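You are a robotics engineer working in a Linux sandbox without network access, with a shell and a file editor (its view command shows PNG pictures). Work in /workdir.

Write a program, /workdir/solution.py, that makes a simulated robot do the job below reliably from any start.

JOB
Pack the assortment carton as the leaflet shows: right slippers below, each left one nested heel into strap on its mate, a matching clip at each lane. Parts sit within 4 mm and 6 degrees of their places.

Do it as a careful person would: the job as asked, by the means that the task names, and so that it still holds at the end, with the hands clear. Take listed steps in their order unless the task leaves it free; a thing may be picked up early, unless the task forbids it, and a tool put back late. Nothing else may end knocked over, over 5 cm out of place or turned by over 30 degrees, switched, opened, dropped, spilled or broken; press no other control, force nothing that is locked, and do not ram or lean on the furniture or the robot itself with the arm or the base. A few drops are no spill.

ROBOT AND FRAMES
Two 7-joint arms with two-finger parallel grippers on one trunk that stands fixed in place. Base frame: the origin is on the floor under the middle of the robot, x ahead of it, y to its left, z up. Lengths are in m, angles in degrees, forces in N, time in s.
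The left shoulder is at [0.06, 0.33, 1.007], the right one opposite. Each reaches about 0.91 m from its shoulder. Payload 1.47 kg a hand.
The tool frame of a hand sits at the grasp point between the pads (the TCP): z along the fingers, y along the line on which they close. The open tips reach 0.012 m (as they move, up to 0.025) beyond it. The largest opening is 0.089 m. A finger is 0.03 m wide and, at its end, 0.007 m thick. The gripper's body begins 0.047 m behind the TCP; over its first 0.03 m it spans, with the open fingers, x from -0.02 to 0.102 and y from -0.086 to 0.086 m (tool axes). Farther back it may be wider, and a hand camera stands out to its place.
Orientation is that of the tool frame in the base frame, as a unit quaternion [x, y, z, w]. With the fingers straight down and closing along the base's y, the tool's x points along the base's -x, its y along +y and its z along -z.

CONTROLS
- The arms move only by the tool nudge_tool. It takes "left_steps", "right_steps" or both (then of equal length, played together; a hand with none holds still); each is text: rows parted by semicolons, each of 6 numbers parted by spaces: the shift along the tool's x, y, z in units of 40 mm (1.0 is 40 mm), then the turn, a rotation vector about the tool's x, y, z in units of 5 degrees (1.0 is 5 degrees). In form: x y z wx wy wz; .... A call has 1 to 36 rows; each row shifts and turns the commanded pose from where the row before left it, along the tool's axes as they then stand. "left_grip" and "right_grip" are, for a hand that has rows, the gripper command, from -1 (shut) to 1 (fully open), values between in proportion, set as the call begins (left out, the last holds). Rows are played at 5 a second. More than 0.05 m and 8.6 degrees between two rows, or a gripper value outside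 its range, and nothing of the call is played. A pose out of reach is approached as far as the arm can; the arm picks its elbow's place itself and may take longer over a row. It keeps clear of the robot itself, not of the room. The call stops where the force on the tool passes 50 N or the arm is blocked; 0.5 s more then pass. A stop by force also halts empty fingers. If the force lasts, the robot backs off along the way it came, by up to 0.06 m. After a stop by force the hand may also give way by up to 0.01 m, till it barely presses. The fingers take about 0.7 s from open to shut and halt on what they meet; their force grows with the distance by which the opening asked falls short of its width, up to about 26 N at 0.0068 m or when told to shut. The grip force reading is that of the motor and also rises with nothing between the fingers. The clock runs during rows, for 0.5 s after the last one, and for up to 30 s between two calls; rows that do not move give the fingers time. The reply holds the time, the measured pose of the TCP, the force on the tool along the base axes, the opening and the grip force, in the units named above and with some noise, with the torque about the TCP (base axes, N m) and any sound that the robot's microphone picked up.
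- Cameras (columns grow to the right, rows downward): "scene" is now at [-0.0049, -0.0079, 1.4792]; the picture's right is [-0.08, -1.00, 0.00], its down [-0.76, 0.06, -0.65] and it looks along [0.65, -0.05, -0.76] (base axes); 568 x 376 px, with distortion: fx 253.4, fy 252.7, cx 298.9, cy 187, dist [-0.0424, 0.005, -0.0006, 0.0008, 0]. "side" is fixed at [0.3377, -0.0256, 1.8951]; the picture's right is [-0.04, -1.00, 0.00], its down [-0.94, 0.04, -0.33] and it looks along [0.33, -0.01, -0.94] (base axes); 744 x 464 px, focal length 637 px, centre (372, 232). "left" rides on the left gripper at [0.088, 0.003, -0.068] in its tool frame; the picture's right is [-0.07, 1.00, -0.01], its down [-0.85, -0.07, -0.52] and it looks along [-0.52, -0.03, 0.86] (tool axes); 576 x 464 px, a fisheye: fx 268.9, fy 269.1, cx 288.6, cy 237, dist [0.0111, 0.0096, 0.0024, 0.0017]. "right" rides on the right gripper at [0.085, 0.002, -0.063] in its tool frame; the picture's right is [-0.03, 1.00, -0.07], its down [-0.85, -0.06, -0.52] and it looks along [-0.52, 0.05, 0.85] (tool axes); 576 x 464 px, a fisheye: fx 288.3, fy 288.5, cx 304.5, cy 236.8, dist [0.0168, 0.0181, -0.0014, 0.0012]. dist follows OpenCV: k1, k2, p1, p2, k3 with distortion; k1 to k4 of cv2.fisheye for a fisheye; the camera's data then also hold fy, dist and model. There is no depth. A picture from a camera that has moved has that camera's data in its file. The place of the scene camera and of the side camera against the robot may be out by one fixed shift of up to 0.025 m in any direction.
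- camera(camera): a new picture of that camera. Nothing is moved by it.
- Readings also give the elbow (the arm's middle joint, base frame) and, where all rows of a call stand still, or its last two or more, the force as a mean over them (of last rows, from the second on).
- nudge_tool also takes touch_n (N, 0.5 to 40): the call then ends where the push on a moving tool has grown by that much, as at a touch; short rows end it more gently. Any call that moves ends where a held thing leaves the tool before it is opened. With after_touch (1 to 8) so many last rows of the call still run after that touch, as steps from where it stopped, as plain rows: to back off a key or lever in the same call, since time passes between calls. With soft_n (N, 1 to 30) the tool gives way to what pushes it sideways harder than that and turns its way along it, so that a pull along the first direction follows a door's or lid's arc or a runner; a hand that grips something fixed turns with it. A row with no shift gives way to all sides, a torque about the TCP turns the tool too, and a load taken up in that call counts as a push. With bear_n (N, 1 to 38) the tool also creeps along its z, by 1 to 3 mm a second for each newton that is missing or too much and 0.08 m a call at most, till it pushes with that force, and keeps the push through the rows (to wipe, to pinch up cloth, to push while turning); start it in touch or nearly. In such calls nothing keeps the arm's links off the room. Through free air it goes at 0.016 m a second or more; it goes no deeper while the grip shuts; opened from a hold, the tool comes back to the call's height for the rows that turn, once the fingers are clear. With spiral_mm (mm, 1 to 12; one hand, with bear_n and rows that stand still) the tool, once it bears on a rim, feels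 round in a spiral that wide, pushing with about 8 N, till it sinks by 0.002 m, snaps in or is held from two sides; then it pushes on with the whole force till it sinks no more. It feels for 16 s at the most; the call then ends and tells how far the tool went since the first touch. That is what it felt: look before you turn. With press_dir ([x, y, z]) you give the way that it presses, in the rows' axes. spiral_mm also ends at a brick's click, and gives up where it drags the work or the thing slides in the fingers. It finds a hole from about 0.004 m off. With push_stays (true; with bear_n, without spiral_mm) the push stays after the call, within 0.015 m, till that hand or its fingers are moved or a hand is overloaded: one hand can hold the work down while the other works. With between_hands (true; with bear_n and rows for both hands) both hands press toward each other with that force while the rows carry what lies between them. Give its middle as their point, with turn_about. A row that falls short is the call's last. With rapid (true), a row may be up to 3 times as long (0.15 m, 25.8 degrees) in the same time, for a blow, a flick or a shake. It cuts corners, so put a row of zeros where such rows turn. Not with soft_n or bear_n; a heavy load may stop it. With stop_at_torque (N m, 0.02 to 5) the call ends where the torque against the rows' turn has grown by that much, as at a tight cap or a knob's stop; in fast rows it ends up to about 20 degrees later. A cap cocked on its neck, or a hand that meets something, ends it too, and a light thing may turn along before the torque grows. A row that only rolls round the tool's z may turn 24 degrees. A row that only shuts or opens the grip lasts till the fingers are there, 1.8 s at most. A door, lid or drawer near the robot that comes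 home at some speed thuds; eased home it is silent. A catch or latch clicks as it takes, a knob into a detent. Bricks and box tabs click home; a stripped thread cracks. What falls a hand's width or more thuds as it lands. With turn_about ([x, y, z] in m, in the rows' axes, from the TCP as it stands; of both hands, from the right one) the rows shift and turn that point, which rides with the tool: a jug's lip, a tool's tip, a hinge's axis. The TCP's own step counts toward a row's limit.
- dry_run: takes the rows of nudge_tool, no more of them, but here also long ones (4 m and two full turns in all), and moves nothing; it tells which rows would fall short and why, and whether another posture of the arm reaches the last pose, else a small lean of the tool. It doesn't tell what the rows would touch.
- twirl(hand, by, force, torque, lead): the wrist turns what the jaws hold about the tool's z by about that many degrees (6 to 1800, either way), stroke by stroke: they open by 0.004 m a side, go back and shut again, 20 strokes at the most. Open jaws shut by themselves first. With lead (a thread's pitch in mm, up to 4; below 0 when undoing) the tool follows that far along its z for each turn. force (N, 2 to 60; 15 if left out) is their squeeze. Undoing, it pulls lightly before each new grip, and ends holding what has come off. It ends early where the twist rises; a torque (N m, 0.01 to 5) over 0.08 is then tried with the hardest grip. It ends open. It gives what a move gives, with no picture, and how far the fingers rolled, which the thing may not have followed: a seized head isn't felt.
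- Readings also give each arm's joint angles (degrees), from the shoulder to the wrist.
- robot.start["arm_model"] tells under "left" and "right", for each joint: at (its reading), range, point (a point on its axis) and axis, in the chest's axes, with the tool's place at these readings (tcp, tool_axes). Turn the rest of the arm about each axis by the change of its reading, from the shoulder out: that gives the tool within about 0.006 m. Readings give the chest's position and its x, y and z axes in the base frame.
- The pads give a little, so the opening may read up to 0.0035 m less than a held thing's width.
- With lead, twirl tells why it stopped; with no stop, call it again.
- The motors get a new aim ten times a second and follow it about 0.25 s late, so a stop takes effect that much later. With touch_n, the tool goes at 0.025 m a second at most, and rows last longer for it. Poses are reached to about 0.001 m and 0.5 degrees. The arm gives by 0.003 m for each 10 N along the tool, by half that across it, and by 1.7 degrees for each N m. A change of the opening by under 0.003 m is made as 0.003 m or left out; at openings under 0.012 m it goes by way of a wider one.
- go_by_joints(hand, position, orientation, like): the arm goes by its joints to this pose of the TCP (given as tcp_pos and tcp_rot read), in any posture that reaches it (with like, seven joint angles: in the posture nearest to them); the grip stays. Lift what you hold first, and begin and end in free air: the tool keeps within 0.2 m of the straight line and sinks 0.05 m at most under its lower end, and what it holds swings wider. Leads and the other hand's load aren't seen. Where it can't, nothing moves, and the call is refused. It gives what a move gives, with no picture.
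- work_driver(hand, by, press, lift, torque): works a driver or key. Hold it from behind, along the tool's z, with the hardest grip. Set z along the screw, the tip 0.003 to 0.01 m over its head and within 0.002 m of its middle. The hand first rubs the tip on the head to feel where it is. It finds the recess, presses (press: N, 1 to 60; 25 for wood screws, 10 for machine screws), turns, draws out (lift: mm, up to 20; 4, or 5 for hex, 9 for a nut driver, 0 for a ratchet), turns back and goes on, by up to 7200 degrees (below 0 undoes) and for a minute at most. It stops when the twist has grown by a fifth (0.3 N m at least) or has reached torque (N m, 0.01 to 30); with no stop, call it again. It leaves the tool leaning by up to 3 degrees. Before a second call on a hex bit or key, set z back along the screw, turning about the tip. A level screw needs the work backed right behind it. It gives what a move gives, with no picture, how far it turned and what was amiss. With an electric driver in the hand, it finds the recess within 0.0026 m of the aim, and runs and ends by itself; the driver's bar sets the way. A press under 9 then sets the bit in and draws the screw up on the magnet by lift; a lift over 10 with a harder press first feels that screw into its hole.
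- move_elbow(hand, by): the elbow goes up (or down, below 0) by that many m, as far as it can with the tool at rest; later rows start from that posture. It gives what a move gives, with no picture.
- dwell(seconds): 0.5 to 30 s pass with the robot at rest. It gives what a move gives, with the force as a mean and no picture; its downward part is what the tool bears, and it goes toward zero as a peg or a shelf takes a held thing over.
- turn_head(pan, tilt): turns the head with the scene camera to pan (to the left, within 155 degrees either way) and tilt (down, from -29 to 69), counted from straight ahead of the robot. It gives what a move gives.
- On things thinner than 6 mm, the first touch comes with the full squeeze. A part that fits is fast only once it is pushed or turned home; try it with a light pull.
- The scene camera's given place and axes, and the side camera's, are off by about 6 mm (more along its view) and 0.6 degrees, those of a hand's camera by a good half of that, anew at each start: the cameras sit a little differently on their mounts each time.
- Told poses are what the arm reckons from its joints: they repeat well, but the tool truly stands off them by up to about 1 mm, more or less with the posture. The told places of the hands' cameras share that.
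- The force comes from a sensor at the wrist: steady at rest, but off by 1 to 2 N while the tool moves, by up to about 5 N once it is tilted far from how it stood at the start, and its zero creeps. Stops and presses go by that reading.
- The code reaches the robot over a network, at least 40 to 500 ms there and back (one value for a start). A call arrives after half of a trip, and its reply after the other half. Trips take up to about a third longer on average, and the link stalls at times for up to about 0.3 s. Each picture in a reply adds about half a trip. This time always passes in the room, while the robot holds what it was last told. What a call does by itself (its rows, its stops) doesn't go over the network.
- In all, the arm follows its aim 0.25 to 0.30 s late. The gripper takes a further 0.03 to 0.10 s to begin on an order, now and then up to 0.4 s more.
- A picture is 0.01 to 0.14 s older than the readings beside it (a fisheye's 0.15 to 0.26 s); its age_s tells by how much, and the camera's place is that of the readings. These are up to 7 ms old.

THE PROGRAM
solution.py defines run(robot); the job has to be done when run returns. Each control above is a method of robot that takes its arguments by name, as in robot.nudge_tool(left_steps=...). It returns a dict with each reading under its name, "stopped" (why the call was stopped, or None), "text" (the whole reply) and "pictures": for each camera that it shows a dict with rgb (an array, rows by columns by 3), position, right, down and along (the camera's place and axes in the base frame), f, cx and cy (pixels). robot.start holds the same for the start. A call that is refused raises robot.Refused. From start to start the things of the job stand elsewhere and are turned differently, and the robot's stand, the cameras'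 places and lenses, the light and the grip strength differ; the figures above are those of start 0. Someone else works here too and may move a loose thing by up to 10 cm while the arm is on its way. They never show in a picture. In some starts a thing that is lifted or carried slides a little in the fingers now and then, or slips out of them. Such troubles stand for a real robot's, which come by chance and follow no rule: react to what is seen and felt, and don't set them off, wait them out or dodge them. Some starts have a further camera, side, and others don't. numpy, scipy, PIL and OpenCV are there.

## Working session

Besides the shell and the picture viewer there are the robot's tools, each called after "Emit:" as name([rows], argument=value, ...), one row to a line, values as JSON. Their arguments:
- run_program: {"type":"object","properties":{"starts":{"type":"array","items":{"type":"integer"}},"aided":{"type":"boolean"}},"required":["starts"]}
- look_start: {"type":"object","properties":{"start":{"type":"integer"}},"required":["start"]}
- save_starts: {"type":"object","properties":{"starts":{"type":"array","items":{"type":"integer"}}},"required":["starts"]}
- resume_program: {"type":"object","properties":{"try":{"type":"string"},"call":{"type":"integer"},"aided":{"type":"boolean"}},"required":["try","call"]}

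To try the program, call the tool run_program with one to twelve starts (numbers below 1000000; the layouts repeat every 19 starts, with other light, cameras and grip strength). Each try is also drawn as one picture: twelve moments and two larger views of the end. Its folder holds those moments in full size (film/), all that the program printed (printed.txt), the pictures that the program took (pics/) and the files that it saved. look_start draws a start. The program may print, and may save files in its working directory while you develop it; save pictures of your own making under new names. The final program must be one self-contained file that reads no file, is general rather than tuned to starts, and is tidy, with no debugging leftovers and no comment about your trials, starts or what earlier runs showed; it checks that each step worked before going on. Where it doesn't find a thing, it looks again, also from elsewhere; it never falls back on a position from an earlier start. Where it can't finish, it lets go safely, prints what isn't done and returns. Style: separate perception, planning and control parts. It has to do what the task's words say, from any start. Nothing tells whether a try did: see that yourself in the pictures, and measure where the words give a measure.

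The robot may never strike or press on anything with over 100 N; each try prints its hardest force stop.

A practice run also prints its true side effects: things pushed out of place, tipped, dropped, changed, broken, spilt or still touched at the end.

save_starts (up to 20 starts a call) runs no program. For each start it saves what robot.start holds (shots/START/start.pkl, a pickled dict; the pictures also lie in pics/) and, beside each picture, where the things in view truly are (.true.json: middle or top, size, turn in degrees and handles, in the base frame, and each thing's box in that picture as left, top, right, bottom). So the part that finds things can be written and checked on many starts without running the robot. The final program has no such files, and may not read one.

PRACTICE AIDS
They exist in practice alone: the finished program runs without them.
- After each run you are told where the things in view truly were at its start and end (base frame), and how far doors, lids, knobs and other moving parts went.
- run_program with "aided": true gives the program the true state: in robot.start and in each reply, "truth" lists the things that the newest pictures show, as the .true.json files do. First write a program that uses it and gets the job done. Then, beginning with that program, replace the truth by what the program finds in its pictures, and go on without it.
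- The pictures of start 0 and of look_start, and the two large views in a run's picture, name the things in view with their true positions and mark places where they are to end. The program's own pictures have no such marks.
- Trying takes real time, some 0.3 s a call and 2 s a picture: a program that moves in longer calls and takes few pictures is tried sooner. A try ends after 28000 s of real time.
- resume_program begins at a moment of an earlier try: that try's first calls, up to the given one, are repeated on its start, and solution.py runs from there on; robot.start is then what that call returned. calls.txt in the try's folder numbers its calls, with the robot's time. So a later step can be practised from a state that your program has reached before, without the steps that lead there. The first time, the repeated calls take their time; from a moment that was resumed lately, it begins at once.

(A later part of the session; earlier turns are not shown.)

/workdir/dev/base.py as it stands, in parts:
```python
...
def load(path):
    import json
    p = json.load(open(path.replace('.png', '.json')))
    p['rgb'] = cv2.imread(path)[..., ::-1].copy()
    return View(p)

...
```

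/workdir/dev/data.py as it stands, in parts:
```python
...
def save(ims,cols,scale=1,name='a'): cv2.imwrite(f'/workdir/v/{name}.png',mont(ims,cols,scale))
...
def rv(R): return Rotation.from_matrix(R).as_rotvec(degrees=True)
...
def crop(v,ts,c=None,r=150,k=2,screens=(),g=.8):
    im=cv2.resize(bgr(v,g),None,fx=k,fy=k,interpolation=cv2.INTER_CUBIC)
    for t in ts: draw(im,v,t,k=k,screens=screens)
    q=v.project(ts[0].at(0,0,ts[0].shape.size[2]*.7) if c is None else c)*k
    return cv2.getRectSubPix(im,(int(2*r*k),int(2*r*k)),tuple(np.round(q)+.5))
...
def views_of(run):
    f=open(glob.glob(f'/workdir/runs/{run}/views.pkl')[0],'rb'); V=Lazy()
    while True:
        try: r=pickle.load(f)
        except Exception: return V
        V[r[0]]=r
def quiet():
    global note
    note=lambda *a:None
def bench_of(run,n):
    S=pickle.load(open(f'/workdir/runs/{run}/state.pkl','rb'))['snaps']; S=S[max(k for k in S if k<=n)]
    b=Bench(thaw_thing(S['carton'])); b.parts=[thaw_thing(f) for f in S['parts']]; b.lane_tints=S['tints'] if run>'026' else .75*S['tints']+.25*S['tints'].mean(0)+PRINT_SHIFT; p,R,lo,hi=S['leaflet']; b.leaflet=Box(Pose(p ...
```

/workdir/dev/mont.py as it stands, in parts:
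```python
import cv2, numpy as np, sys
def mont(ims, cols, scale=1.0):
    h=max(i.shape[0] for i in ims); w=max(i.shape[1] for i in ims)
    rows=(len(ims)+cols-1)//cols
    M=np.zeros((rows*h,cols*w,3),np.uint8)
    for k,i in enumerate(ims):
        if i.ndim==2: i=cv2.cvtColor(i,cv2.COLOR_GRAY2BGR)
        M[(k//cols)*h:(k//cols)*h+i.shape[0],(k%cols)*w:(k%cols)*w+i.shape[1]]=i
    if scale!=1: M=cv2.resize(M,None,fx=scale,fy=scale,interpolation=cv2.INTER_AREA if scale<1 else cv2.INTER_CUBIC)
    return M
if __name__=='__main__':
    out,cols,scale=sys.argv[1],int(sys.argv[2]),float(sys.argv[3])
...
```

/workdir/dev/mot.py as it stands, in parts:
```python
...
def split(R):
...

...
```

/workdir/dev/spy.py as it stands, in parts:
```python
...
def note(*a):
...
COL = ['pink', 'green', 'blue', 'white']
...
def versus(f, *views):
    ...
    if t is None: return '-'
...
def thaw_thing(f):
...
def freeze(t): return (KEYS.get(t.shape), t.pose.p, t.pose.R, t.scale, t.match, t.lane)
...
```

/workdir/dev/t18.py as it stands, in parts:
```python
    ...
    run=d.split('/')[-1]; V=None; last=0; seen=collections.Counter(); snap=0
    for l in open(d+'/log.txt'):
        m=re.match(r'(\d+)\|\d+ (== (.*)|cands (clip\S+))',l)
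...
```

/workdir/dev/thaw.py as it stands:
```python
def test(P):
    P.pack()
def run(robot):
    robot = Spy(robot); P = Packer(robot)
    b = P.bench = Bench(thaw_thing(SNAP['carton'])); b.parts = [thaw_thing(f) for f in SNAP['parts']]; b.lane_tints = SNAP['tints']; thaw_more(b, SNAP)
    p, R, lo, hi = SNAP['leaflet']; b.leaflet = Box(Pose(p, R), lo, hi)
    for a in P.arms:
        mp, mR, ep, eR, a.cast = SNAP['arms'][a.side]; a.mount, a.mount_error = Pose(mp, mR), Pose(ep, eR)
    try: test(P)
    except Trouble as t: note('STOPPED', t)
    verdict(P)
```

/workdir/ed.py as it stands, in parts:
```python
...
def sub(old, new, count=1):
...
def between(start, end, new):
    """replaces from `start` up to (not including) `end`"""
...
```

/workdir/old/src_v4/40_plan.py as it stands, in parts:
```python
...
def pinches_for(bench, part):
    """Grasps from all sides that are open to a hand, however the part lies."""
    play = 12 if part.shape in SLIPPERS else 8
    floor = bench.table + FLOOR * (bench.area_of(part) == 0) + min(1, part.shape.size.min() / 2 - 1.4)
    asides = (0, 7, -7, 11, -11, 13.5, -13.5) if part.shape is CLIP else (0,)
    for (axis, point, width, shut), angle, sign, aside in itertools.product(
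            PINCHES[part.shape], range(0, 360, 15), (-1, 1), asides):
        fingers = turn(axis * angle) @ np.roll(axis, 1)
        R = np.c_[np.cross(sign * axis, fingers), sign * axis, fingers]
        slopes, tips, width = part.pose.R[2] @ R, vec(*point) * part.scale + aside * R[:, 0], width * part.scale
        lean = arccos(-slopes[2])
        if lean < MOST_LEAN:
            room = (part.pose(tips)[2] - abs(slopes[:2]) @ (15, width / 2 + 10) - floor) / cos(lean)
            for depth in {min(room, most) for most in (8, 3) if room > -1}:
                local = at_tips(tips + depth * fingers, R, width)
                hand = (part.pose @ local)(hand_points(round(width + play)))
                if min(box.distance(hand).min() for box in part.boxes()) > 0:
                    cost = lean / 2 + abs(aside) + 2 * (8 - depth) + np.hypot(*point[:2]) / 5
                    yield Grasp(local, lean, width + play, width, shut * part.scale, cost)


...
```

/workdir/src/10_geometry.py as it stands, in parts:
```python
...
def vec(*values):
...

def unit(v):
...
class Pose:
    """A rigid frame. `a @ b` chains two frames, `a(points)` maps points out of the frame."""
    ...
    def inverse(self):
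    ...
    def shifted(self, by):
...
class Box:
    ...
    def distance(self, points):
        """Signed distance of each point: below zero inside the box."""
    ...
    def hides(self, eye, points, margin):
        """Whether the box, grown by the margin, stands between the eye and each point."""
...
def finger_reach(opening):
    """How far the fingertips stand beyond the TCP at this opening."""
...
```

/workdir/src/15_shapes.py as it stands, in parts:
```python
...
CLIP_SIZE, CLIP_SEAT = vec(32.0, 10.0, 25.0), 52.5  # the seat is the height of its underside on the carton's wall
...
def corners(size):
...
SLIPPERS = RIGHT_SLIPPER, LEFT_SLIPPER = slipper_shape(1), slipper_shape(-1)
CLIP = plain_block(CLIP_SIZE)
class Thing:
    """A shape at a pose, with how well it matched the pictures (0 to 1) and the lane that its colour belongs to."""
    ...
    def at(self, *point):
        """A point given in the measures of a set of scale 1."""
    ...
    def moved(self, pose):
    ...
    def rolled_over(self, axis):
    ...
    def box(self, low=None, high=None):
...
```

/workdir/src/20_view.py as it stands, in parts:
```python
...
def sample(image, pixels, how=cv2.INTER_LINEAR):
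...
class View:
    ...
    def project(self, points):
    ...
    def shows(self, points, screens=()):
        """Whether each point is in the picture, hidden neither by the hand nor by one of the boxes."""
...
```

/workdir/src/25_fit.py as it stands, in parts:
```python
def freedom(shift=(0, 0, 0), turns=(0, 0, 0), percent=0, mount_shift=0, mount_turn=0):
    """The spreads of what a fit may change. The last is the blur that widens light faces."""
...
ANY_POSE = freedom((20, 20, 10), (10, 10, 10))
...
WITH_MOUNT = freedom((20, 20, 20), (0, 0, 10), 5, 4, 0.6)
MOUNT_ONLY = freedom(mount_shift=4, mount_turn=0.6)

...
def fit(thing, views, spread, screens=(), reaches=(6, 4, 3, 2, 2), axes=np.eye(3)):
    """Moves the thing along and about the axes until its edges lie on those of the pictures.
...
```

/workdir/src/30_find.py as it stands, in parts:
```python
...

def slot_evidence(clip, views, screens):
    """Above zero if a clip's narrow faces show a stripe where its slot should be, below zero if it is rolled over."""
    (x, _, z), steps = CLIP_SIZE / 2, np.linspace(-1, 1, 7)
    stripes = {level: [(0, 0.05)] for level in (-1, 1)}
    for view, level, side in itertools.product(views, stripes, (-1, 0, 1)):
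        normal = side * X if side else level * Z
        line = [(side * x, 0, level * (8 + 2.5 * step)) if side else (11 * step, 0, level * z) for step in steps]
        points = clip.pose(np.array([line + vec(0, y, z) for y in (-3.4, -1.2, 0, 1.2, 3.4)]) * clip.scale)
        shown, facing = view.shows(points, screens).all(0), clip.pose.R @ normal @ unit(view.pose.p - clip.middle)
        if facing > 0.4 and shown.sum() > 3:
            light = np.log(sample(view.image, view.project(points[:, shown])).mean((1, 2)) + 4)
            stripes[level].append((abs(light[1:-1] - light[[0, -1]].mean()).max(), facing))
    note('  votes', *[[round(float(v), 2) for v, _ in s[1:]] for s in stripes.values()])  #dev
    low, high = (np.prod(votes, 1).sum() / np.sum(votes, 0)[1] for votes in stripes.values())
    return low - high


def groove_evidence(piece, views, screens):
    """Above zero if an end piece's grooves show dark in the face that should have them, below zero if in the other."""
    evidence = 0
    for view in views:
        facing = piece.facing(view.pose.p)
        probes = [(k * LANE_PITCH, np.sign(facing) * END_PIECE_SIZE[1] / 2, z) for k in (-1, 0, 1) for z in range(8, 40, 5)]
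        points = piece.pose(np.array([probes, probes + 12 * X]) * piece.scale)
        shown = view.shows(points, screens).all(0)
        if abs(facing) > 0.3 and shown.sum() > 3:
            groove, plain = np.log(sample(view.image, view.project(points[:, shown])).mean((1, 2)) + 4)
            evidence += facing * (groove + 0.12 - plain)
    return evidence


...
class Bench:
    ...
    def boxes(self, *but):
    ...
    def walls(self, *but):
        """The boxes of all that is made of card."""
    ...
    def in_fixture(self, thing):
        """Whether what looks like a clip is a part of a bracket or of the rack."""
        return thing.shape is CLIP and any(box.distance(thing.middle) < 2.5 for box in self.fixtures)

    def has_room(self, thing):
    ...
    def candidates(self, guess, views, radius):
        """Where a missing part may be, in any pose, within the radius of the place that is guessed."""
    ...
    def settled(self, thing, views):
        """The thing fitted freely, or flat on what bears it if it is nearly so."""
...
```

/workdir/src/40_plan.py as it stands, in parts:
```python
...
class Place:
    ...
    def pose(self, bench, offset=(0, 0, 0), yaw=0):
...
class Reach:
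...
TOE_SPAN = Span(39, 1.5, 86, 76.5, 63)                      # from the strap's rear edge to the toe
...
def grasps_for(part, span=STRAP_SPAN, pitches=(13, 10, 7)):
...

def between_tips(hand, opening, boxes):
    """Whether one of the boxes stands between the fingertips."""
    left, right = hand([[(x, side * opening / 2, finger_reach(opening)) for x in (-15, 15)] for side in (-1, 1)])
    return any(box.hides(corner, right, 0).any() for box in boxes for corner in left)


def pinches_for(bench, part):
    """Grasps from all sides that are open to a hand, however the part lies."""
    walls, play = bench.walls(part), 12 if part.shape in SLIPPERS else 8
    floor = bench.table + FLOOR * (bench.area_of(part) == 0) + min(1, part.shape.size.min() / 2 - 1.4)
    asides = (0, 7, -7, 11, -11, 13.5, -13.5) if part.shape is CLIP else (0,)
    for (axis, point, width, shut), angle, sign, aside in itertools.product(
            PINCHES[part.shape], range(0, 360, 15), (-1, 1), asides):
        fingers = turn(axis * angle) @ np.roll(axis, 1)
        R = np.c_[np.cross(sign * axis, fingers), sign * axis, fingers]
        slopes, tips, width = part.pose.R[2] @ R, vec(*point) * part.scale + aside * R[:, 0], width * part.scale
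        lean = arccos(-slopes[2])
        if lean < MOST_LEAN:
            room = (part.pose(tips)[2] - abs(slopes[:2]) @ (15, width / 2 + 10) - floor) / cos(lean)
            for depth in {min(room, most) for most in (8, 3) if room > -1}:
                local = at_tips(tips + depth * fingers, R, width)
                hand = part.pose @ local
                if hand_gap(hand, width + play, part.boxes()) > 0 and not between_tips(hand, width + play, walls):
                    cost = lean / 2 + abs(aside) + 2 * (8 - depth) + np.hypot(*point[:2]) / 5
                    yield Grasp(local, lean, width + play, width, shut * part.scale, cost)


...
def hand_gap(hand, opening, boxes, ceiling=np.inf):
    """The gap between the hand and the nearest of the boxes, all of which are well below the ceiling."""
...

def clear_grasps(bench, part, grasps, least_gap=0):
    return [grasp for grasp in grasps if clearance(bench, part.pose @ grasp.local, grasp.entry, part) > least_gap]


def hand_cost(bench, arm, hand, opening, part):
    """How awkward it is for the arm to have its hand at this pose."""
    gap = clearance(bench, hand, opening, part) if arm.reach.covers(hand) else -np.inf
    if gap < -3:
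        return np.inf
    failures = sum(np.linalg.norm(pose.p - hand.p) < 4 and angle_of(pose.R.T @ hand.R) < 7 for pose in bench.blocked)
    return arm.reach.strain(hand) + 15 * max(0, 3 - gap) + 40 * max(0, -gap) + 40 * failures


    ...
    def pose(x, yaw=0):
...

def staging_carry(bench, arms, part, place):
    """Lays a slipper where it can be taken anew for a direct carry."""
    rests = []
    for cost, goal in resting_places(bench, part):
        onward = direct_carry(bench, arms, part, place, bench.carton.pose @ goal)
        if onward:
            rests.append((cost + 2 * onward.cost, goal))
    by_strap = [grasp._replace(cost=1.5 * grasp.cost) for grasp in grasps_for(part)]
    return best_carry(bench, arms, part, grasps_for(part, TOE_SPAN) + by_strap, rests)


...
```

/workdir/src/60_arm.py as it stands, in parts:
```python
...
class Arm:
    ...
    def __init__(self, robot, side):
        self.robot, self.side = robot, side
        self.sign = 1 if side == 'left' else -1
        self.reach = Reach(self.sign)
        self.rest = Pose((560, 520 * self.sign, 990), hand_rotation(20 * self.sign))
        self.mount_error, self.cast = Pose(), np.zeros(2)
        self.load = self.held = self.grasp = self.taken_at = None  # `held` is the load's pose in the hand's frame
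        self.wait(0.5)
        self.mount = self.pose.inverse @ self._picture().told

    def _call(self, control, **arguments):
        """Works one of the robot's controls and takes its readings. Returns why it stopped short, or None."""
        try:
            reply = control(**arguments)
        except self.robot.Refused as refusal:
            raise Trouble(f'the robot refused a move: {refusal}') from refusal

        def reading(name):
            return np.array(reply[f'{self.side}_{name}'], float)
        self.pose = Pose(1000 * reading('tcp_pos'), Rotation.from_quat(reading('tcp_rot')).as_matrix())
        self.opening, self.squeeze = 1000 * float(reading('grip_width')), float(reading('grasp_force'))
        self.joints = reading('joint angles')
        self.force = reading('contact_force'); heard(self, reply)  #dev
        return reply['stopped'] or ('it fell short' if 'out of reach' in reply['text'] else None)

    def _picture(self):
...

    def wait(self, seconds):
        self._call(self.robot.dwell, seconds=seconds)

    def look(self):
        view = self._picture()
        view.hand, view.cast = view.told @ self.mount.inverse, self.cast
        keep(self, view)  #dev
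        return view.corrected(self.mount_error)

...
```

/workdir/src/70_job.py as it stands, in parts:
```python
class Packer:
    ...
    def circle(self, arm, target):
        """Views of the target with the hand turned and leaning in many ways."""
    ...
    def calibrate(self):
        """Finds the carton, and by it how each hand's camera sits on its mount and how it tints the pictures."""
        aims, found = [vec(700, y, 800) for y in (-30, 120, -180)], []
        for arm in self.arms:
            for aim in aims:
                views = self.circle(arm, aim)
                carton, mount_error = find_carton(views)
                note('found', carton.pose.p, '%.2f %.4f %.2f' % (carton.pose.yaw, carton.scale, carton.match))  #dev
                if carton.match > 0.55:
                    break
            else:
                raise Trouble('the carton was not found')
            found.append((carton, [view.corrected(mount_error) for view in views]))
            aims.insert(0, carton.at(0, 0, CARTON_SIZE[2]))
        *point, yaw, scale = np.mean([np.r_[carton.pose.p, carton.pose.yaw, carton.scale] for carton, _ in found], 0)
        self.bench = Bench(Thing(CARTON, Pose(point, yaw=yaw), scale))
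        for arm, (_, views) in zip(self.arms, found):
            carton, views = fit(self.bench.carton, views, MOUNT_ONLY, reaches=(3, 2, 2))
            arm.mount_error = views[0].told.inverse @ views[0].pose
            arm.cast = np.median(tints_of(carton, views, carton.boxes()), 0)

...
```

View /workdir/v/a.png

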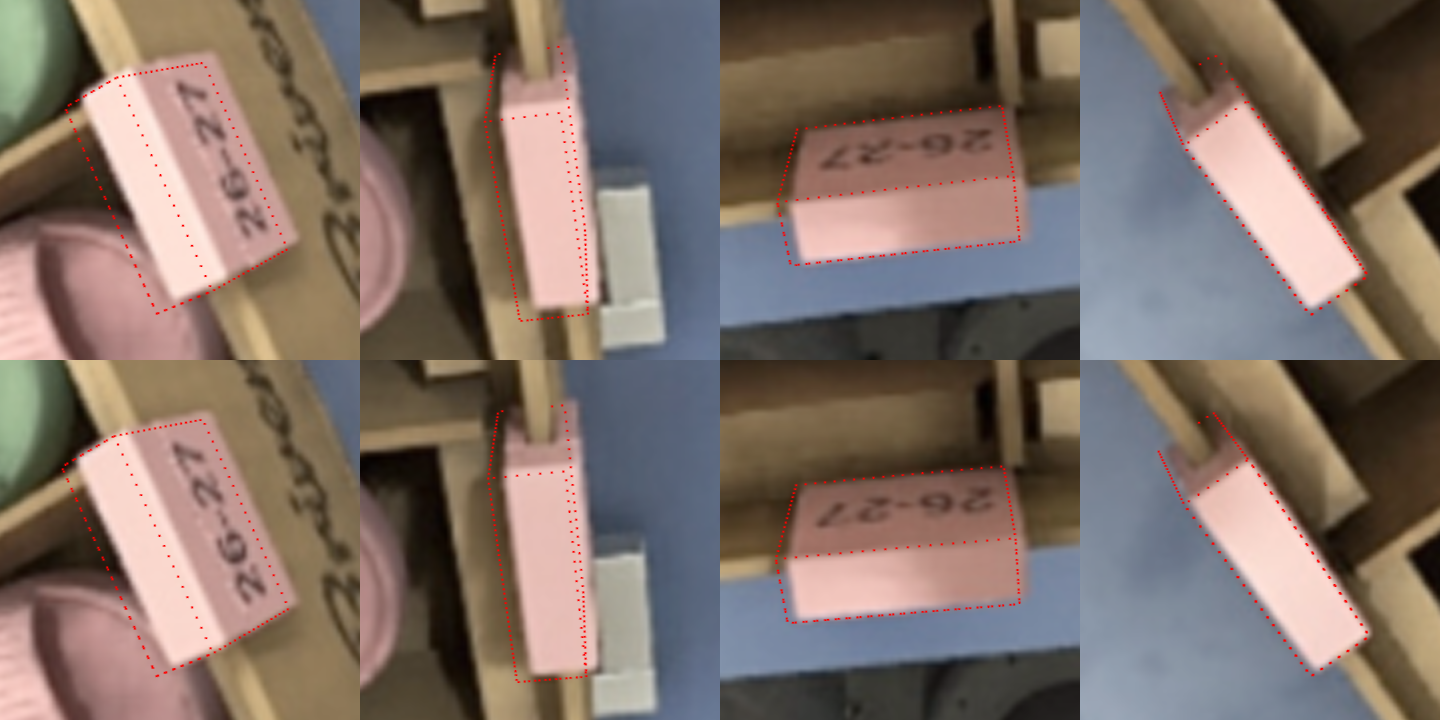

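```bash
cd /workdir/dev; cat > t19.py <<'E'
from data import *
import re
quiet()
for d in sorted(glob.glob('/workdir/runs/032*')):
    run=d.split('/')[-1]; V=views_of(run); last=0; cnt=0
    for l in open(d+'/log.txt'):
        m=re.match(r'(\d+)\|\d+ confirm (clip\S+) (\S+) \[(.*?)\] \[(.*?)\] y(\S+) (.*)',l)
        if not m or int(m[1])==last: continue
        t=re.match(r'T\[(.*?)\]',m[7]); 
        if t and np.linalg.norm(vec(*map(float,t[1].split())))>6: continue
        n=last=int(m[1]); b=bench_of(run,n-1); p=vec(*map(float,m[4].split())); cnt+=1
        if cnt>7: continue
        vs=[V[k] for k in [k for k in sorted(V) if k<=n][-4:]]
        g=Thing(CLIP,Pose(b.carton.at(*p)-Z*12),b.scale,lane=COL.index(m[2][5:]))
        C=[c for c in b.candidates(g,vs,10)]
        if not C: continue
        a,_=fit(C[0],vs,ANY_POSE,b.boxes(),(4,3,2,2))
        c,w=fit(C[0],vs,ANY_POSE+freedom(mount_shift=2)-freedom(),b.boxes(),(6,4,3,2,2))
        print(run,n,m[2],m[3],p,'t%.0f'%a.pose.tilt,'free %.2f'%a.match,'mount %.2f'%c.match,(vs[0].pose.inverse@w[0].pose).p.round(1),versus(c,*vs),'each',[round(float(fit(c,[v],freedom((3,3,3)),b.boxes())[0].match),2) for v in w],'slot %.2f %.2f'%(slot_evidence(a,vs,b.boxes()),slot_evidence(c,w,b.boxes())),flush=True)
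E
timeout 550 python t19.py
```

```text
032_start1 759 clip-green 0.78 [ -20. -290.    5.] t90 free 0.79 mount 0.85 [ 0.1  1.  -2.1] T[ 0.2 -0.3  0.4] y0.4 t90 each [0.85, 0.82, 0.8, 0.76] slot 0.26 0.23
032_start1 785 clip-green 0.85 [ -42. -415.    5.] t89 free 0.85 mount 0.85 [-0.1  0.  -1.6] T[-0.5  0.7  0. ] y0.6 t90 each [0.79, 0.79, 0.83, 0.85] slot -0.25 -0.25
032_start1 812 clip-green 0.85 [ -41. -415.    5.] t91 free 0.85 mount 0.86 [-0.1  0.3 -1.3] T[ 0.5  0.2 -0.3] y0.5 t90 each [0.81, 0.82, 0.85, 0.77] slot 0.05 0.05
032_start1 841 clip-green 0.83 [ -41. -415.   13.] t1 free 0.83 mount 0.85 [-0.1  0.6 -1.6] T[-0.2  0.1 -0.1] y-0.0 t0 each [0.84, 0.83, 0.79, 0.82] slot 0.81 0.89
032_start1 885 clip-blue 0.78 [-138.  -75.   65.] t1 free 0.82 mount 0.85 [ 0.   0.6 -1.1] T[ 0.4 -0.2 -0.4] y0.8 t0 each [0.79, 0.78, 0.8, 0.88] slot -0.02 -0.02
032_start102 534 clip-pink 0.70 [-138.  110.   65.] t1 free 0.72 mount 0.84 [ 0.5  0.4 -0.8] T[0.1 0.2 0.9] y-0.7 t0 each [0.87, 0.8, 0.73, 0.85] slot -0.03 -0.02
032_start102 562 clip-green 0.82 [  76. -230.    5.] t89 free 0.83 mount 0.86 [ 0.1  0.1 -1.6] T[ 0.5  0.5 -0.4] y0.2 t90 each [0.77, 0.78, 0.82, 0.84] slot -0.04 -0.05
032_start102 588 clip-green 0.83 [ -40. -418.   13.] t0 free 0.85 mount 0.86 [ 0.1  0.1 -1.1] T[0.5 0.2 0.9] y0.3 t0 each [0.84, 0.85, 0.81, 0.88] slot 0.60 0.63
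032_start104 554 clip-pink 0.78 [-112. -269.   16.] t90 free 0.78 mount 0.80 [-0.1  0.5 -0.6] T[ 0.6 -0.   0.6] y-5.4 t90 each [0.78, 0.79, 0.72, 0.77] slot 1.06 1.06
032_start104 624 clip-white 0.81 [ -48. -210.   13.] t1 free 0.82 mount 0.83 [-0.2  0.1  0.1] - each [0.86, 0.73, 0.84, 0.79] slot 1.23 1.16
032_start105 550 clip-pink 0.81 [ -72. -214.   12.] t0 free 0.84 mount 0.87 [-0.   0.6 -0.4] T[-0.1 -0.8  0.4] y-0.1 t0 each [0.87, 0.82, 0.83, 0.82] slot 0.70 0.68
032_start105 591 clip-green 0.74 [-139.   37.   65.] t1 free 0.80 mount 0.82 [ 0.1  0.3 -0.2] T[ 0.4 -0.3  0.7] y-0.6 t0 each [0.8, 0.73, 0.83, 0.8] slot -0.02 -0.02
032_start105 629 clip-white 0.80 [-113. -197.    5.] t91 free 0.80 mount 0.82 [0.1 0.6 0.9] - each [0.8, 0.79, 0.63, 0.75] slot 0.04 -0.13
032_start105 658 clip-white 0.74 [ -40. -478.   13.] t0 free 0.77 mount 0.69 [-0.1  0.2  1.5] - each [0.8, 0.61, 0.75, 0.66] slot -0.55 -0.58
032_start105 684 clip-white 0.72 [ -41. -476.    5.] t90 free 0.73 mount 0.77 [0.  0.7 0.3] - each [0.72, 0.71, 0.74, 0.77] slot -0.00 0.02
032_start105 710 clip-white 0.61 [ -40. -478.   13.] t2 free 0.64 mount 0.64 [-0.1  0.4 -2.1] - each [0.55, 0.66, 0.54, 0.67] slot -0.58 -0.56
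032_start105 738 clip-white 0.74 [ -39. -476.    5.] t90 free 0.73 mount 0.79 [ 0.1  0.8 -0. ] - each [0.73, 0.74, 0.73, 0.79] slot 0.01 0.04
032_start107 615 clip-pink 0.44 [-140.   91.   65.] t1 free 0.66 mount 0.90 [-0.9  0.7  0.2] T[ 0.4 -1.1  1.9] y-0.0 t0 each [0.88, 0.85, 0.82, 0.88] slot -0.06 -0.02
032_start107 645 clip-pink 0.51 [-139.   91.   65.] t3 free 0.62 mount 0.90 [-1.2  0.8 -0.4] T[ 0.  -0.6  1. ] y-0.1 t0 each [0.87, 0.85, 0.8, 0.89] slot -0.09 -0.02
032_start107 693 clip-pink 0.46 [-140.   90.   65.] t1 free 0.67 mount 0.81 [-1.2  0.8 -1.6] T[ 0.1 -1.2  1.2] y-0.3 t0 each [0.87, 0.68, 0.84, 0.83] slot -0.08 -0.03
032_start107 909 clip-pink 0.48 [-139.   90.   65.] t2 free 0.65 mount 0.90 [-1.   0.7 -0. ] T[ 0.1 -0.9  1.6] y-0.3 t0 each [0.88, 0.86, 0.8, 0.88] slot -0.08 -0.02
032_start107 923 clip-pink 0.43 [-140.   91.   65.] t1 free 0.64 mount 0.89 [-1.2  0.4 -0. ] T[ 0.4 -0.5  1.4] y-0.3 t0 each [0.89, 0.85, 0.79, 0.89] slot -0.07 -0.02
032_start107 1153 clip-green 0.68 [-139.  -67.   65.] t1 free 0.70 mount 0.84 [ 0.4 -0.9 -0.4] T[1.1 1.  0.9] y-0.3 t0 each [0.84, 0.72, 0.82, 0.85] slot -0.01 -0.01
032_start107 1209 clip-white 0.58 [ -64. -289.    5.] t90 free 0.58 mount 0.82 [ 0.5 -1.  -0.3] - each [0.73, 0.79, 0.72, 0.85] slot 0.01 0.02
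032_start2 532 clip-pink 0.74 [-139.  -78.   65.] t0 free 0.82 mount 0.84 [ 0.2  0.2 -0.5] T[0.2 0.4 0.4] y0.7 t0 each [0.88, 0.74, 0.74, 0.86] slot -0.01 -0.01
032_start4 638 clip-pink 0.85 [-138.  -57.   65.] t0 free 0.87 mount 0.88 [-0.   0.2 -1.4] T[-0.6  0.1 -0.4] y-0.3 t0 each [0.89, 0.8, 0.86, 0.88] slot -0.01 -0.01
032_start4 676 clip-green 0.83 [-200. -246.    5.] t91 free 0.84 mount 0.85 [-0.1  0.4 -1.4] T[-0.4  0.5 -0.4] y-0.5 t90 each [0.86, 0.81, 0.84, 0.73] slot -0.01 -0.05
032_start4 703 clip-green 0.69 [ -41. -419.   13.] t1 free 0.75 mount 0.76 [ 0.2 -0.1  0.6] T[ 0.1 -0.7  0.9] y-0.2 t180 each [0.84, 0.67, 0.75, 0.72] slot -0.64 -0.64
032_start4 729 clip-green 0.83 [ -49. -481.    5.] t90 free 0.83 mount 0.84 [-0.  -0.  -0.7] T[-0.   0.  -0.2] y-0.4 t90 each [0.76, 0.83, 0.81, 0.8] slot -0.09 -0.09
032_start4 755 clip-green 0.84 [ -40. -419.   13.] t0 free 0.84 mount 0.85 [-0.   0.3 -1.6] T[-0.1 -0.5 -0.9] y-0.1 t0 each [0.87, 0.8, 0.84, 0.82] slot 0.66 0.73
032_start4 778 clip-green 0.82 [ -60. -415.    5.] t90 free 0.83 mount 0.83 [-0.1  0.3 -0.9] T[-0.4 -0.5  0.1] y-0.0 t90 each [0.8, 0.82, 0.81, 0.71] slot -0.09 -0.07
032_start4 807 clip-green 0.85 [ -40. -418.   13.] t0 free 0.86 mount 0.87 [ 0.2  0.2 -1.5] T[ 0.1 -0.3 -0.5] y-0.3 t0 each [0.88, 0.82, 0.82, 0.84] slot 0.76 0.86
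```

```bash
cd /workdir; for d in runs/032* runs/031*; do echo -n "${d##*start} "; grep " found" $d/log.txt | cut -d' ' -f3- | tr '\n' '|'; echo; done; cd dev; cat > t20.py <<'E'
from data import *
quiet()
for d in sorted(glob.glob('/workdir/runs/032*')):
    run=d.split('/')[-1]; V=views_of(run); b=bench_of(run,60); ks=sorted(V)
    for side,kk in (('right',ks[:6]),('left',ks[6:12])):
        vs=[V[k] for k in kk]
        c1,w1=fit(b.carton,vs,WITH_MOUNT,reaches=(6,5,4,3,3,2,2))
        c2,w2=fit(b.carton,w1,MOUNT_ONLY,reaches=(3,2,2))
        c3,w3=fit(b.carton,w1,freedom((3,3,0),(0,0,.5),0,4,.6),reaches=(3,2,2))
        print(run[9:],side,*['| %.2f %s %s'%(c.match,(w[0].told.inverse@w[0].pose).p.round(1),rv((w[0].told.inverse@w[0].pose).R).round(2)) for c,w in ((c1,w1),(c2,w2),(c3,w3))],(c3.pose.p-b.carton.pose.p).round(1))
E
python t20.py
```

```text
1 [683.7 -69.3 735.4] -5.07 0.9826 0.94|[683.5 -69.5 735.7] -5.30 0.9877 0.90|
102 [682.9 -55. 734.2] -3.34 1.0228 0.92|[681.7 -55.6 735.3] -3.31 1.0255 0.82|
104 [680.6 -44.8 737.8] -0.96 0.9829 0.81|[680.9 -44.2 738.5] -1.04 0.9796 0.89|
105 [701. -73.6 732.9] -3.72 0.9918 0.82|[701.3 -72.3 733.4] -3.44 0.9957 0.91|
107 [701.3 39.1 743. ] 3.34 0.9884 0.78|[698.5 40.7 743.8] 4.09 0.9824 0.88|
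19 [687.6 -48.3 735. ] -1.47 0.9982 0.87|[686.5 -47.5 736.6] -1.34 0.9951 0.84|
2 [693.6 -109.5 739.7] -6.26 1.0277 0.82|[694. -109.4 739.2] -5.99 1.0304 0.87|
4 [693. -26. 744.8] -0.11 0.9886 0.91|[692.5 -26.7 746. ] 0.66 0.9849 0.87|
124 [701.7 -73.7 733.5] -3.67 0.9927 0.79|[701.8 -73.3 733.3] -3.83 0.9925 0.90|
125 [685.6 -71.8 732.2] -3.79 0.9698 0.86|[685. -72.4 732.2] -3.59 0.9768 0.77|
126 [701. 41.9 742.7] 3.31 0.9950 0.80|[700.3 40.7 742.9] 3.63 0.9923 0.83|
127 [676.2 -142.3 734.4] -8.42 1.0378 0.86|[674.1 -141.5 736.2] -8.22 1.0382 0.70|
128 [690.4 -29.9 745.1] -1.72 1.0131 0.89|[689.6 -30. 746. ] -1.78 1.0142 0.90|
129 [697.1 -75.6 742.6] -3.75 1.0486 0.77|[696.3 -76.3 743.6] -3.68 1.0487 0.87|
130 [690.1 -90.7 743.2] -5.80 1.0317 0.86|[689.9 -90.3 743. ] -5.73 1.0311 0.78|
134 [683.6 -70.9 734.9] -4.85 0.9828 0.87|[683.1 -69.7 735.4] -4.96 0.9821 0.84|
1 right | 0.94 [4.  2.1 9.5] [-0.   0.2  0.1] | 0.93 [4.  2.3 8.5] [0.  0.2 0.2] | 0.93 [3.9 2.4 8.5] [-0.   0.3  0.1] [-0.  0.  0.]
1 left | 0.90 [ 2.  -0.7 -1. ] [ 0.2 -0.1  0.6] | 0.89 [ 1.9 -1.2  0. ] [ 0.2 -0.1  0.5] | 0.89 [ 2.  -1.1  0. ] [ 0.2 -0.1  0.6] [ 0.  -0.1  0. ]
102 right | 0.91 [-2.7 -2.2  0.4] [-0.3 -0.2 -0.6] | 0.88 [-2.8 -1.8 -0.7] [-0.3 -0.1 -0.6] | 0.91 [-2.8 -2.  -0.6] [-0.3 -0.1 -0.6] [0.4 0.3 0. ]
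102 left | 0.81 [ 1.2 -0.8 -1.8] [-0.3  0.2 -0.4] | 0.79 [ 0.8 -1.5 -0.8] [-0.3  0.3 -0.4] | 0.81 [ 1.2 -1.4 -0.9] [-0.3  0.2 -0.4] [-0.4 -0.3  0. ]
104 right | 0.80 [2.2 3.3 6.6] [ 0.2  0.2 -0.3] | 0.79 [2.1 3.1 6.6] [ 0.2  0.1 -0.2] | 0.80 [2.2 3.4 6.7] [ 0.2  0.2 -0.3] [-0.2 -0.3  0. ]
104 left | 0.89 [ 0.3  0.4 -2.7] [-0.1  0.1 -0.1] | 0.87 [ 0.6  0.1 -3.1] [-0.2  0.1 -0.2] | 0.89 [ 0.2  0.2 -3.1] [-0.1  0.1 -0.2] [0.2 0.3 0. ]
105 right | 0.82 [ 2.4 -3.3 -5. ] [-0.4  0.2 -0. ] | 0.77 [ 2.6 -3.9 -6.2] [-0.5  0.1 -0.1] | 0.81 [ 2.5 -3.2 -6. ] [-0.4  0.2 -0. ] [-0.2 -0.8  0. ]
105 left | 0.91 [ 2.3  1.5 -6.1] [ 0.6 -0.1  0.1] | 0.83 [ 2.3  1.7 -5.1] [ 0.6 -0.1  0.1] | 0.90 [ 2.2  1.3 -5.1] [ 0.6 -0.1  0.1] [0.3 0.6 0. ]
107 right | 0.77 [1.3 2.1 4.8] [ 0.1 -0.4  0. ] | 0.65 [0.9 3.  5.3] [ 0.2 -0.5 -0.4] | 0.77 [1.4 2.  5.4] [ 0.1 -0.4 -0. ] [ 1.3 -1.1  0. ]
107 left | 0.88 [-0.4  1.2  5.3] [ 0.1  0.1 -0.4] | 0.69 [0.5 0.1 4.7] [ 0.1 -0.  -0. ] | 0.88 [-0.4  1.2  4.5] [ 0.1  0.1 -0.3] [-1.3  0.8  0. ]
19 right | 0.86 [-1.9 -2.6 -8.1] [-0.  -0.1  0.3] | 0.82 [-1.8 -2.2 -8.5] [-0.  -0.2  0.3] | 0.85 [-1.9 -2.6 -8.3] [-0.  -0.1  0.3] [ 0.4 -0.3  0. ]
19 left | 0.83 [-1.7 -1.1 -5.1] [ 0.1 -0.2  0.2] | 0.80 [-1.1 -1.8 -5. ] [ 0.  -0.2  0.3] | 0.82 [-1.7 -1.7 -5. ] [ 0.  -0.2  0.3] [-0.3  0.3  0. ]
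2 right | 0.81 [-1.3  1.2  1.4] [-0.   0.3 -0. ] | 0.81 [-1.3  1.3  1.1] [-0.   0.2 -0.1] | 0.81 [-1.3  1.3  1.2] [-0.   0.3 -0. ] [-0.1 -0.1  0. ]
2 left | 0.87 [ 5.4  2.6 -2.2] [-0.2  0.   0.1] | 0.86 [ 5.4  2.8 -1.9] [-0.2  0.   0.2] | 0.87 [ 5.5  2.7 -1.9] [-0.2  0.   0.1] [0.1 0.  0. ]
4 right | 0.90 [ 0.3 -0.   8.2] [ 0.1 -0.   0.3] | 0.89 [0.3 0.2 8.1] [ 0.1  0.  -0.1] | 0.90 [0.3 0.1 8.1] [ 0.1 -0.   0.3] [0.1 0.3 0. ]
4 left | 0.86 [-1.6  0.   1.1] [-0.1  0.  -0.5] | 0.84 [-2.   0.5  0.9] [ 0.   0.  -0.1] | 0.86 [-1.7 -0.2  0.9] [-0.1  0.1 -0.5] [-0.1 -0.4  0. ]
```

```bash
cd /workdir/dev; cat > t21.py <<'E'
from data import *
quiet(); out=[]
for run,n,p in (('1',759,(-20,-290,5)),('1',785,(-42,-415,5)),('1',812,(-41,-415,5)),('102',562,(76,-230,5)),('105',629,(-113,-197,5)),('105',684,(-41,-476,5)),('105',738,(-39,-476,5)),('4',676,(-200,-246,5)),('4',729,(-49,-481,5)),('4',778,(-60,-415,5)),('107',1209,(-64,-289,5))):
    run='032_start'+run; V=views_of(run); b=bench_of(run,n-1); ks=[k for k in sorted(V) if k<=n][-4:]; vs=[V[k] for k in ks]
    g=[m for m in b.missing if m.shape is CLIP][-1]; g=g.moved(Pose(b.carton.at(*p)-Z*12))
    c=b.settled(b.candidates(g,vs,10)[0],vs); out.append((run,n,ks,freeze(c)))
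pickle.dump(out,open('/tmp/lying.pkl','wb'))
E
python t21.py; python - <<'E'
from data import *
ims=[]
for run,n,ks,f in pickle.load(open('/tmp/lying.pkl','rb'))[1:]:
    V=views_of(run); c=thaw_thing(f)
    ims+=[crop(V[k],[],c.middle,40,3) for k in ks]
save(ims,8)
E
```

```text
(no output)
```

View /workdir/v/a.png

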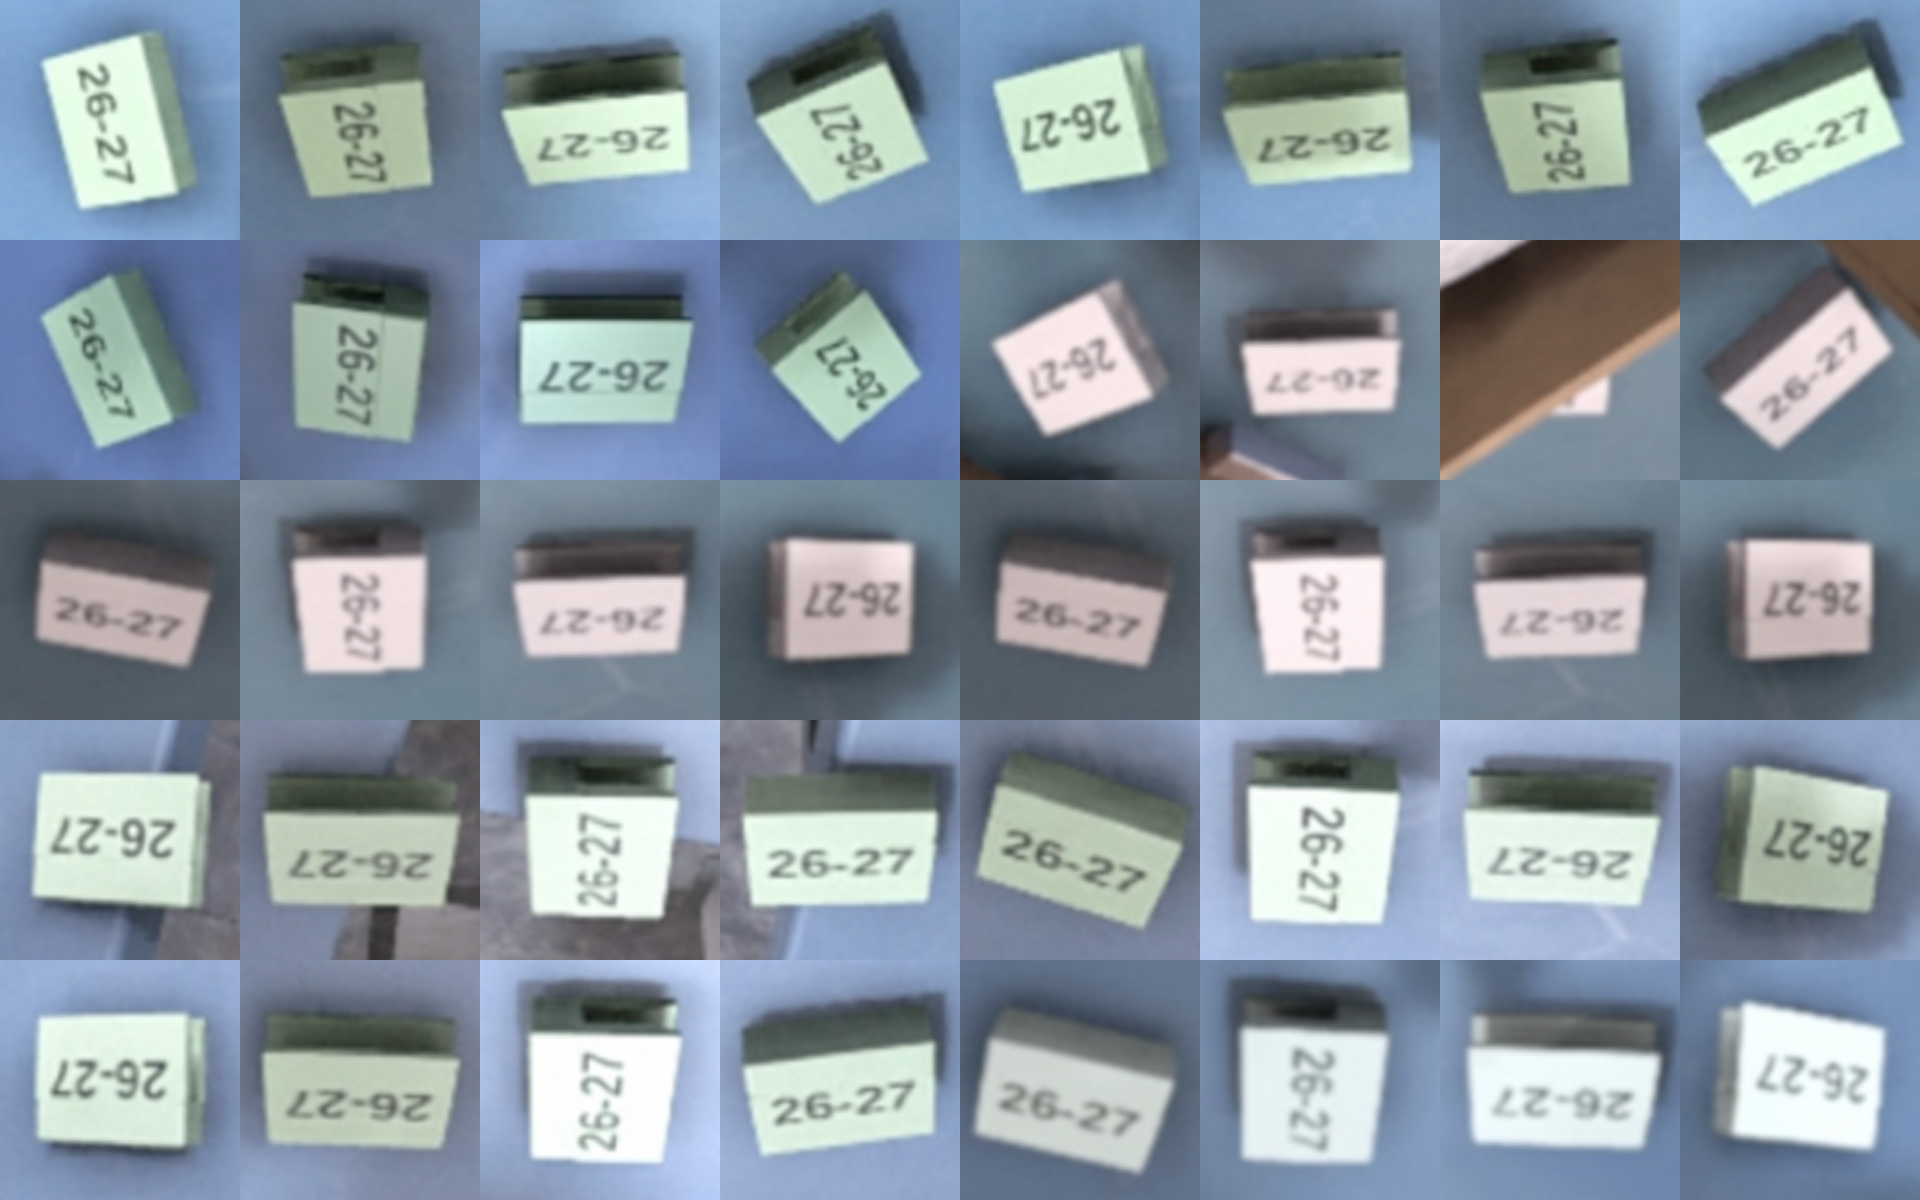

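```bash
cd /workdir/dev; python - <<'E'
from data import *
ims=[]
for run,n,ks,f in pickle.load(open('/tmp/lying.pkl','rb')):
    V=views_of(run); c=thaw_thing(f); b=bench_of(run,n-1); r=[]
    for k in ks:
        v=V[k]; d=unit(c.pose.inverse(v.pose.p)-Z*12)
        if abs(d[0])>.35:
            P=c.pose(np.array([[(np.sign(d[0])*16,y,12.5+s*z) for y in (-1,0,1) for z in (4.5,5.5,6.5)] for s in (-1,1)])*c.scale)
            if v.shows(P,b.boxes()).all():
                lo,hi=np.log(sample(v.image,v.project(P)).mean((1,2))+4); r.append((round(float(hi-lo),2),round(float(abs(d[0])),2)))
    print(run,n,r)
    if sum(a for a,_ in r)<0: c=c.rolled_over(X)
    v=V[ks[0]]; im=crop(v,[],c.middle,40,2); q=(v.project(c.at(0,0,30))-v.project(c.middle))*2+80; cv2.circle(im,tuple(q.astype(int).tolist()),4,(0,0,255),-1); ims.append(im)
save(ims,11)
E
```

```text
032_start1 759 [(0.6, 0.8), (-0.08, 0.79)]
032_start1 785 [(-0.33, 0.78), (-0.71, 0.77)]
032_start1 812 [(-0.18, 0.56), (0.62, 0.78)]
032_start102 562 [(-0.36, 0.65), (-0.17, 0.74)]
032_start105 629 [(0.09, 0.63)]
032_start105 684 [(0.35, 0.71), (0.0, 0.54)]
032_start105 738 [(-0.28, 0.71), (0.15, 0.53)]
032_start4 676 [(0.02, 0.35), (0.13, 0.75)]
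032_start4 729 [(-0.52, 0.68), (0.25, 0.6)]
032_start4 778 [(0.46, 0.47), (-0.54, 0.71)]
032_start107 1209 [(0.64, 0.67), (-0.13, 0.5)]
```

View /workdir/v/a.png

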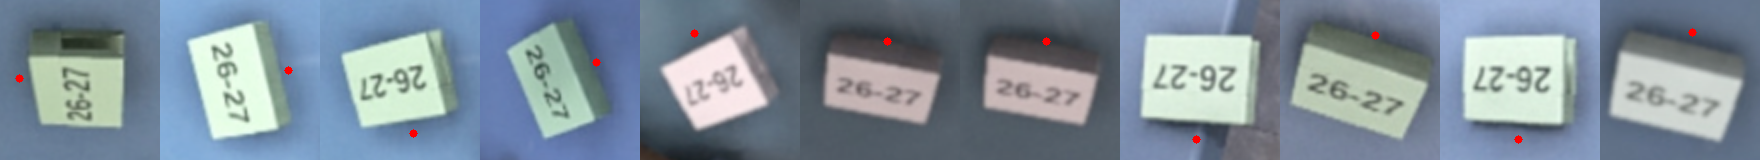

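```bash
cd /workdir; python - <<'E'
import sys; sys.path.insert(0,'/workdir')
from ed import *
between("def slot_evidence(","def groove_evidence(",'''def slot_evidence(clip, views, screens):
    """Above zero if a clip's narrow faces show its slot where it should be, below zero if it is rolled over.

    An end face shows where the slot ends; the underside shows the slot as a stripe.
    """
    (x, _, z), evidence = CLIP_SIZE / 2, 0
    for view, up, side in itertools.product(views, (-1, 1), (-1, 0, 1)):
        if side:
            normal, probes = side * X, [[(side * x, y, z + up * level) for y in (-1, 0, 1)] for level in (5, 1.5, 6)]
        else:
            normal, probes = -up * Z, [[(along, y, z - up * z) for along in (-8, 0, 8)] for y in (-3, 0, 3)]
        points = clip.pose(vec(*probes) * clip.scale)
        facing = clip.pose.R @ normal @ unit(view.pose.p - clip.middle)
        if facing > 0.35 and view.shows(points, screens).all():
            light = np.log(sample(view.image, view.project(points)).mean((1, 2)) + 4)
            evidence += up * facing * abs(light @ (-0.5, 1, -0.5))
    note('  slot %.2f' % evidence)  #dev
    return evidence


''')
sub("""        return thing.shape is CLIP and any(box.distance(thing.middle) < 2.5 for box in self.fixtures)
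""","""        core = 0.4 * thing.middle + 0.6 * thing.pose(corners(thing.shape.size) * self.scale)
        return thing.shape is CLIP and any(box.distance(core).min() < -1 for box in self.fixtures)
""")
sub("MOUNT_ONLY = freedom(mount_shift=4, mount_turn=0.6)","MOUNT_AND_OFFSET = freedom((3, 3, 0), mount_shift=4, mount_turn=0.6)")
sub("""            carton, views = fit(self.bench.carton, views, MOUNT_ONLY, reaches=(3, 2, 2))
            arm.mount_error = views[0].told.inverse @ views[0].pose
""","""            carton, views = fit(self.bench.carton, views, MOUNT_AND_OFFSET, reaches=(3, 2, 2))
            arm.correct(self.bench.carton.pose.p - carton.pose.p, views[0].told.inverse @ views[0].pose)
""")
sub("""        self.mount_error, self.cast = Pose(), np.zeros(2)
""","""        self.offset, self.mount_error, self.cast = np.zeros(3), Pose(), np.zeros(2)
""")
sub("""        self.pose = Pose(1000 * reading('tcp_pos'), Rotation""","""        self.pose = Pose(1000 * reading('tcp_pos') + self.offset, Rotation""")
sub("""        view = self._picture()
        view.hand, view.cast""","""        view = self._picture()
        view.told = view.told.shifted(self.offset)
        view.hand, view.cast""")
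sub("""    def wait(self, seconds):
""",'''    def correct(self, offset, mount_error):
        """Takes in how far the hand and its camera stand off where they are told to be."""
        self.pose, self.offset, self.mount_error = self.pose.shifted(offset - self.offset), offset, mount_error

    def wait(self, seconds):
''')
# walls between the tips: for all grasps
sub("""    walls, play = bench.walls(part), 12 if part.shape in SLIPPERS else 8
""","""    play = 12 if part.shape in SLIPPERS else 8
""")
sub("""                hand = part.pose @ local
                if hand_gap(hand, width + play, part.boxes()) > 0 and not between_tips(hand, width + play, walls):
""","""                if hand_gap(part.pose @ local, width + play, part.boxes()) > 0:
""")
bt='''def between_tips(hand, opening, boxes):
    """Whether one of the boxes stands between the fingertips."""
    left, right = hand([[(x, side * opening / 2, finger_reach(opening)) for x in (-15, 15)] for side in (-1, 1)])
    return any(box.hides(corner, right, 0).any() for box in boxes for corner in left)


'''
sub(bt,'')
sub("def clear_grasps(",bt.replace("right, 0)","right, -0.5)")+"def clear_grasps(")
sub("""    if gap < -3:
        return np.inf
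""","""    astride = part.shape is CLIP and opening < CLIP_SIZE[2]
    if gap < -3 or not astride and between_tips(hand, opening, bench.walls(part)):
        return np.inf
""")
sub("""def staging_carry(bench, arms, part, place):""","""def staging_carry(bench, arms, part, place, limit):""")
sub("grasps_for(part, TOE_SPAN) + by_strap, rests)","grasps_for(part, TOE_SPAN) + by_strap, rests, limit=limit)")
E
cd dev; python - <<'E'
from data import *
quiet()
truth=[1,-1,1,-1,-1,1,-1,1,-1,-1,1]
for (run,n,ks,f),s in zip(pickle.load(open('/tmp/lying.pkl','rb')),truth):
    V=views_of(run); c=thaw_thing(f); b=bench_of(run,n-1); print('%.2f'%(s*slot_evidence(c,[V[k] for k in ks],b.boxes())),end=' ')
E
echo; cd ..; grep -h "carry .* put_slipper" runs/03[012]*/log.txt runs/027*/log.txt | grep " 6[0-4]\.\]" | awk '{print $11}' | sort -n | tr '\n' ' '
```

```text
0.46 1.02 0.53 0.59 0.13 0.45 0.28 0.35 0.42 0.36 0.27 
7 12 12 12 13 14 17 17 22 23 24 24 24 25 29 30 32 32 33 33 35 36 36 37 37 37 43 44 47 48 49 50 50 54 55 56 61 62 62 62 63 66 66 68 69 76 76 77 77 80 83 112 223 
```

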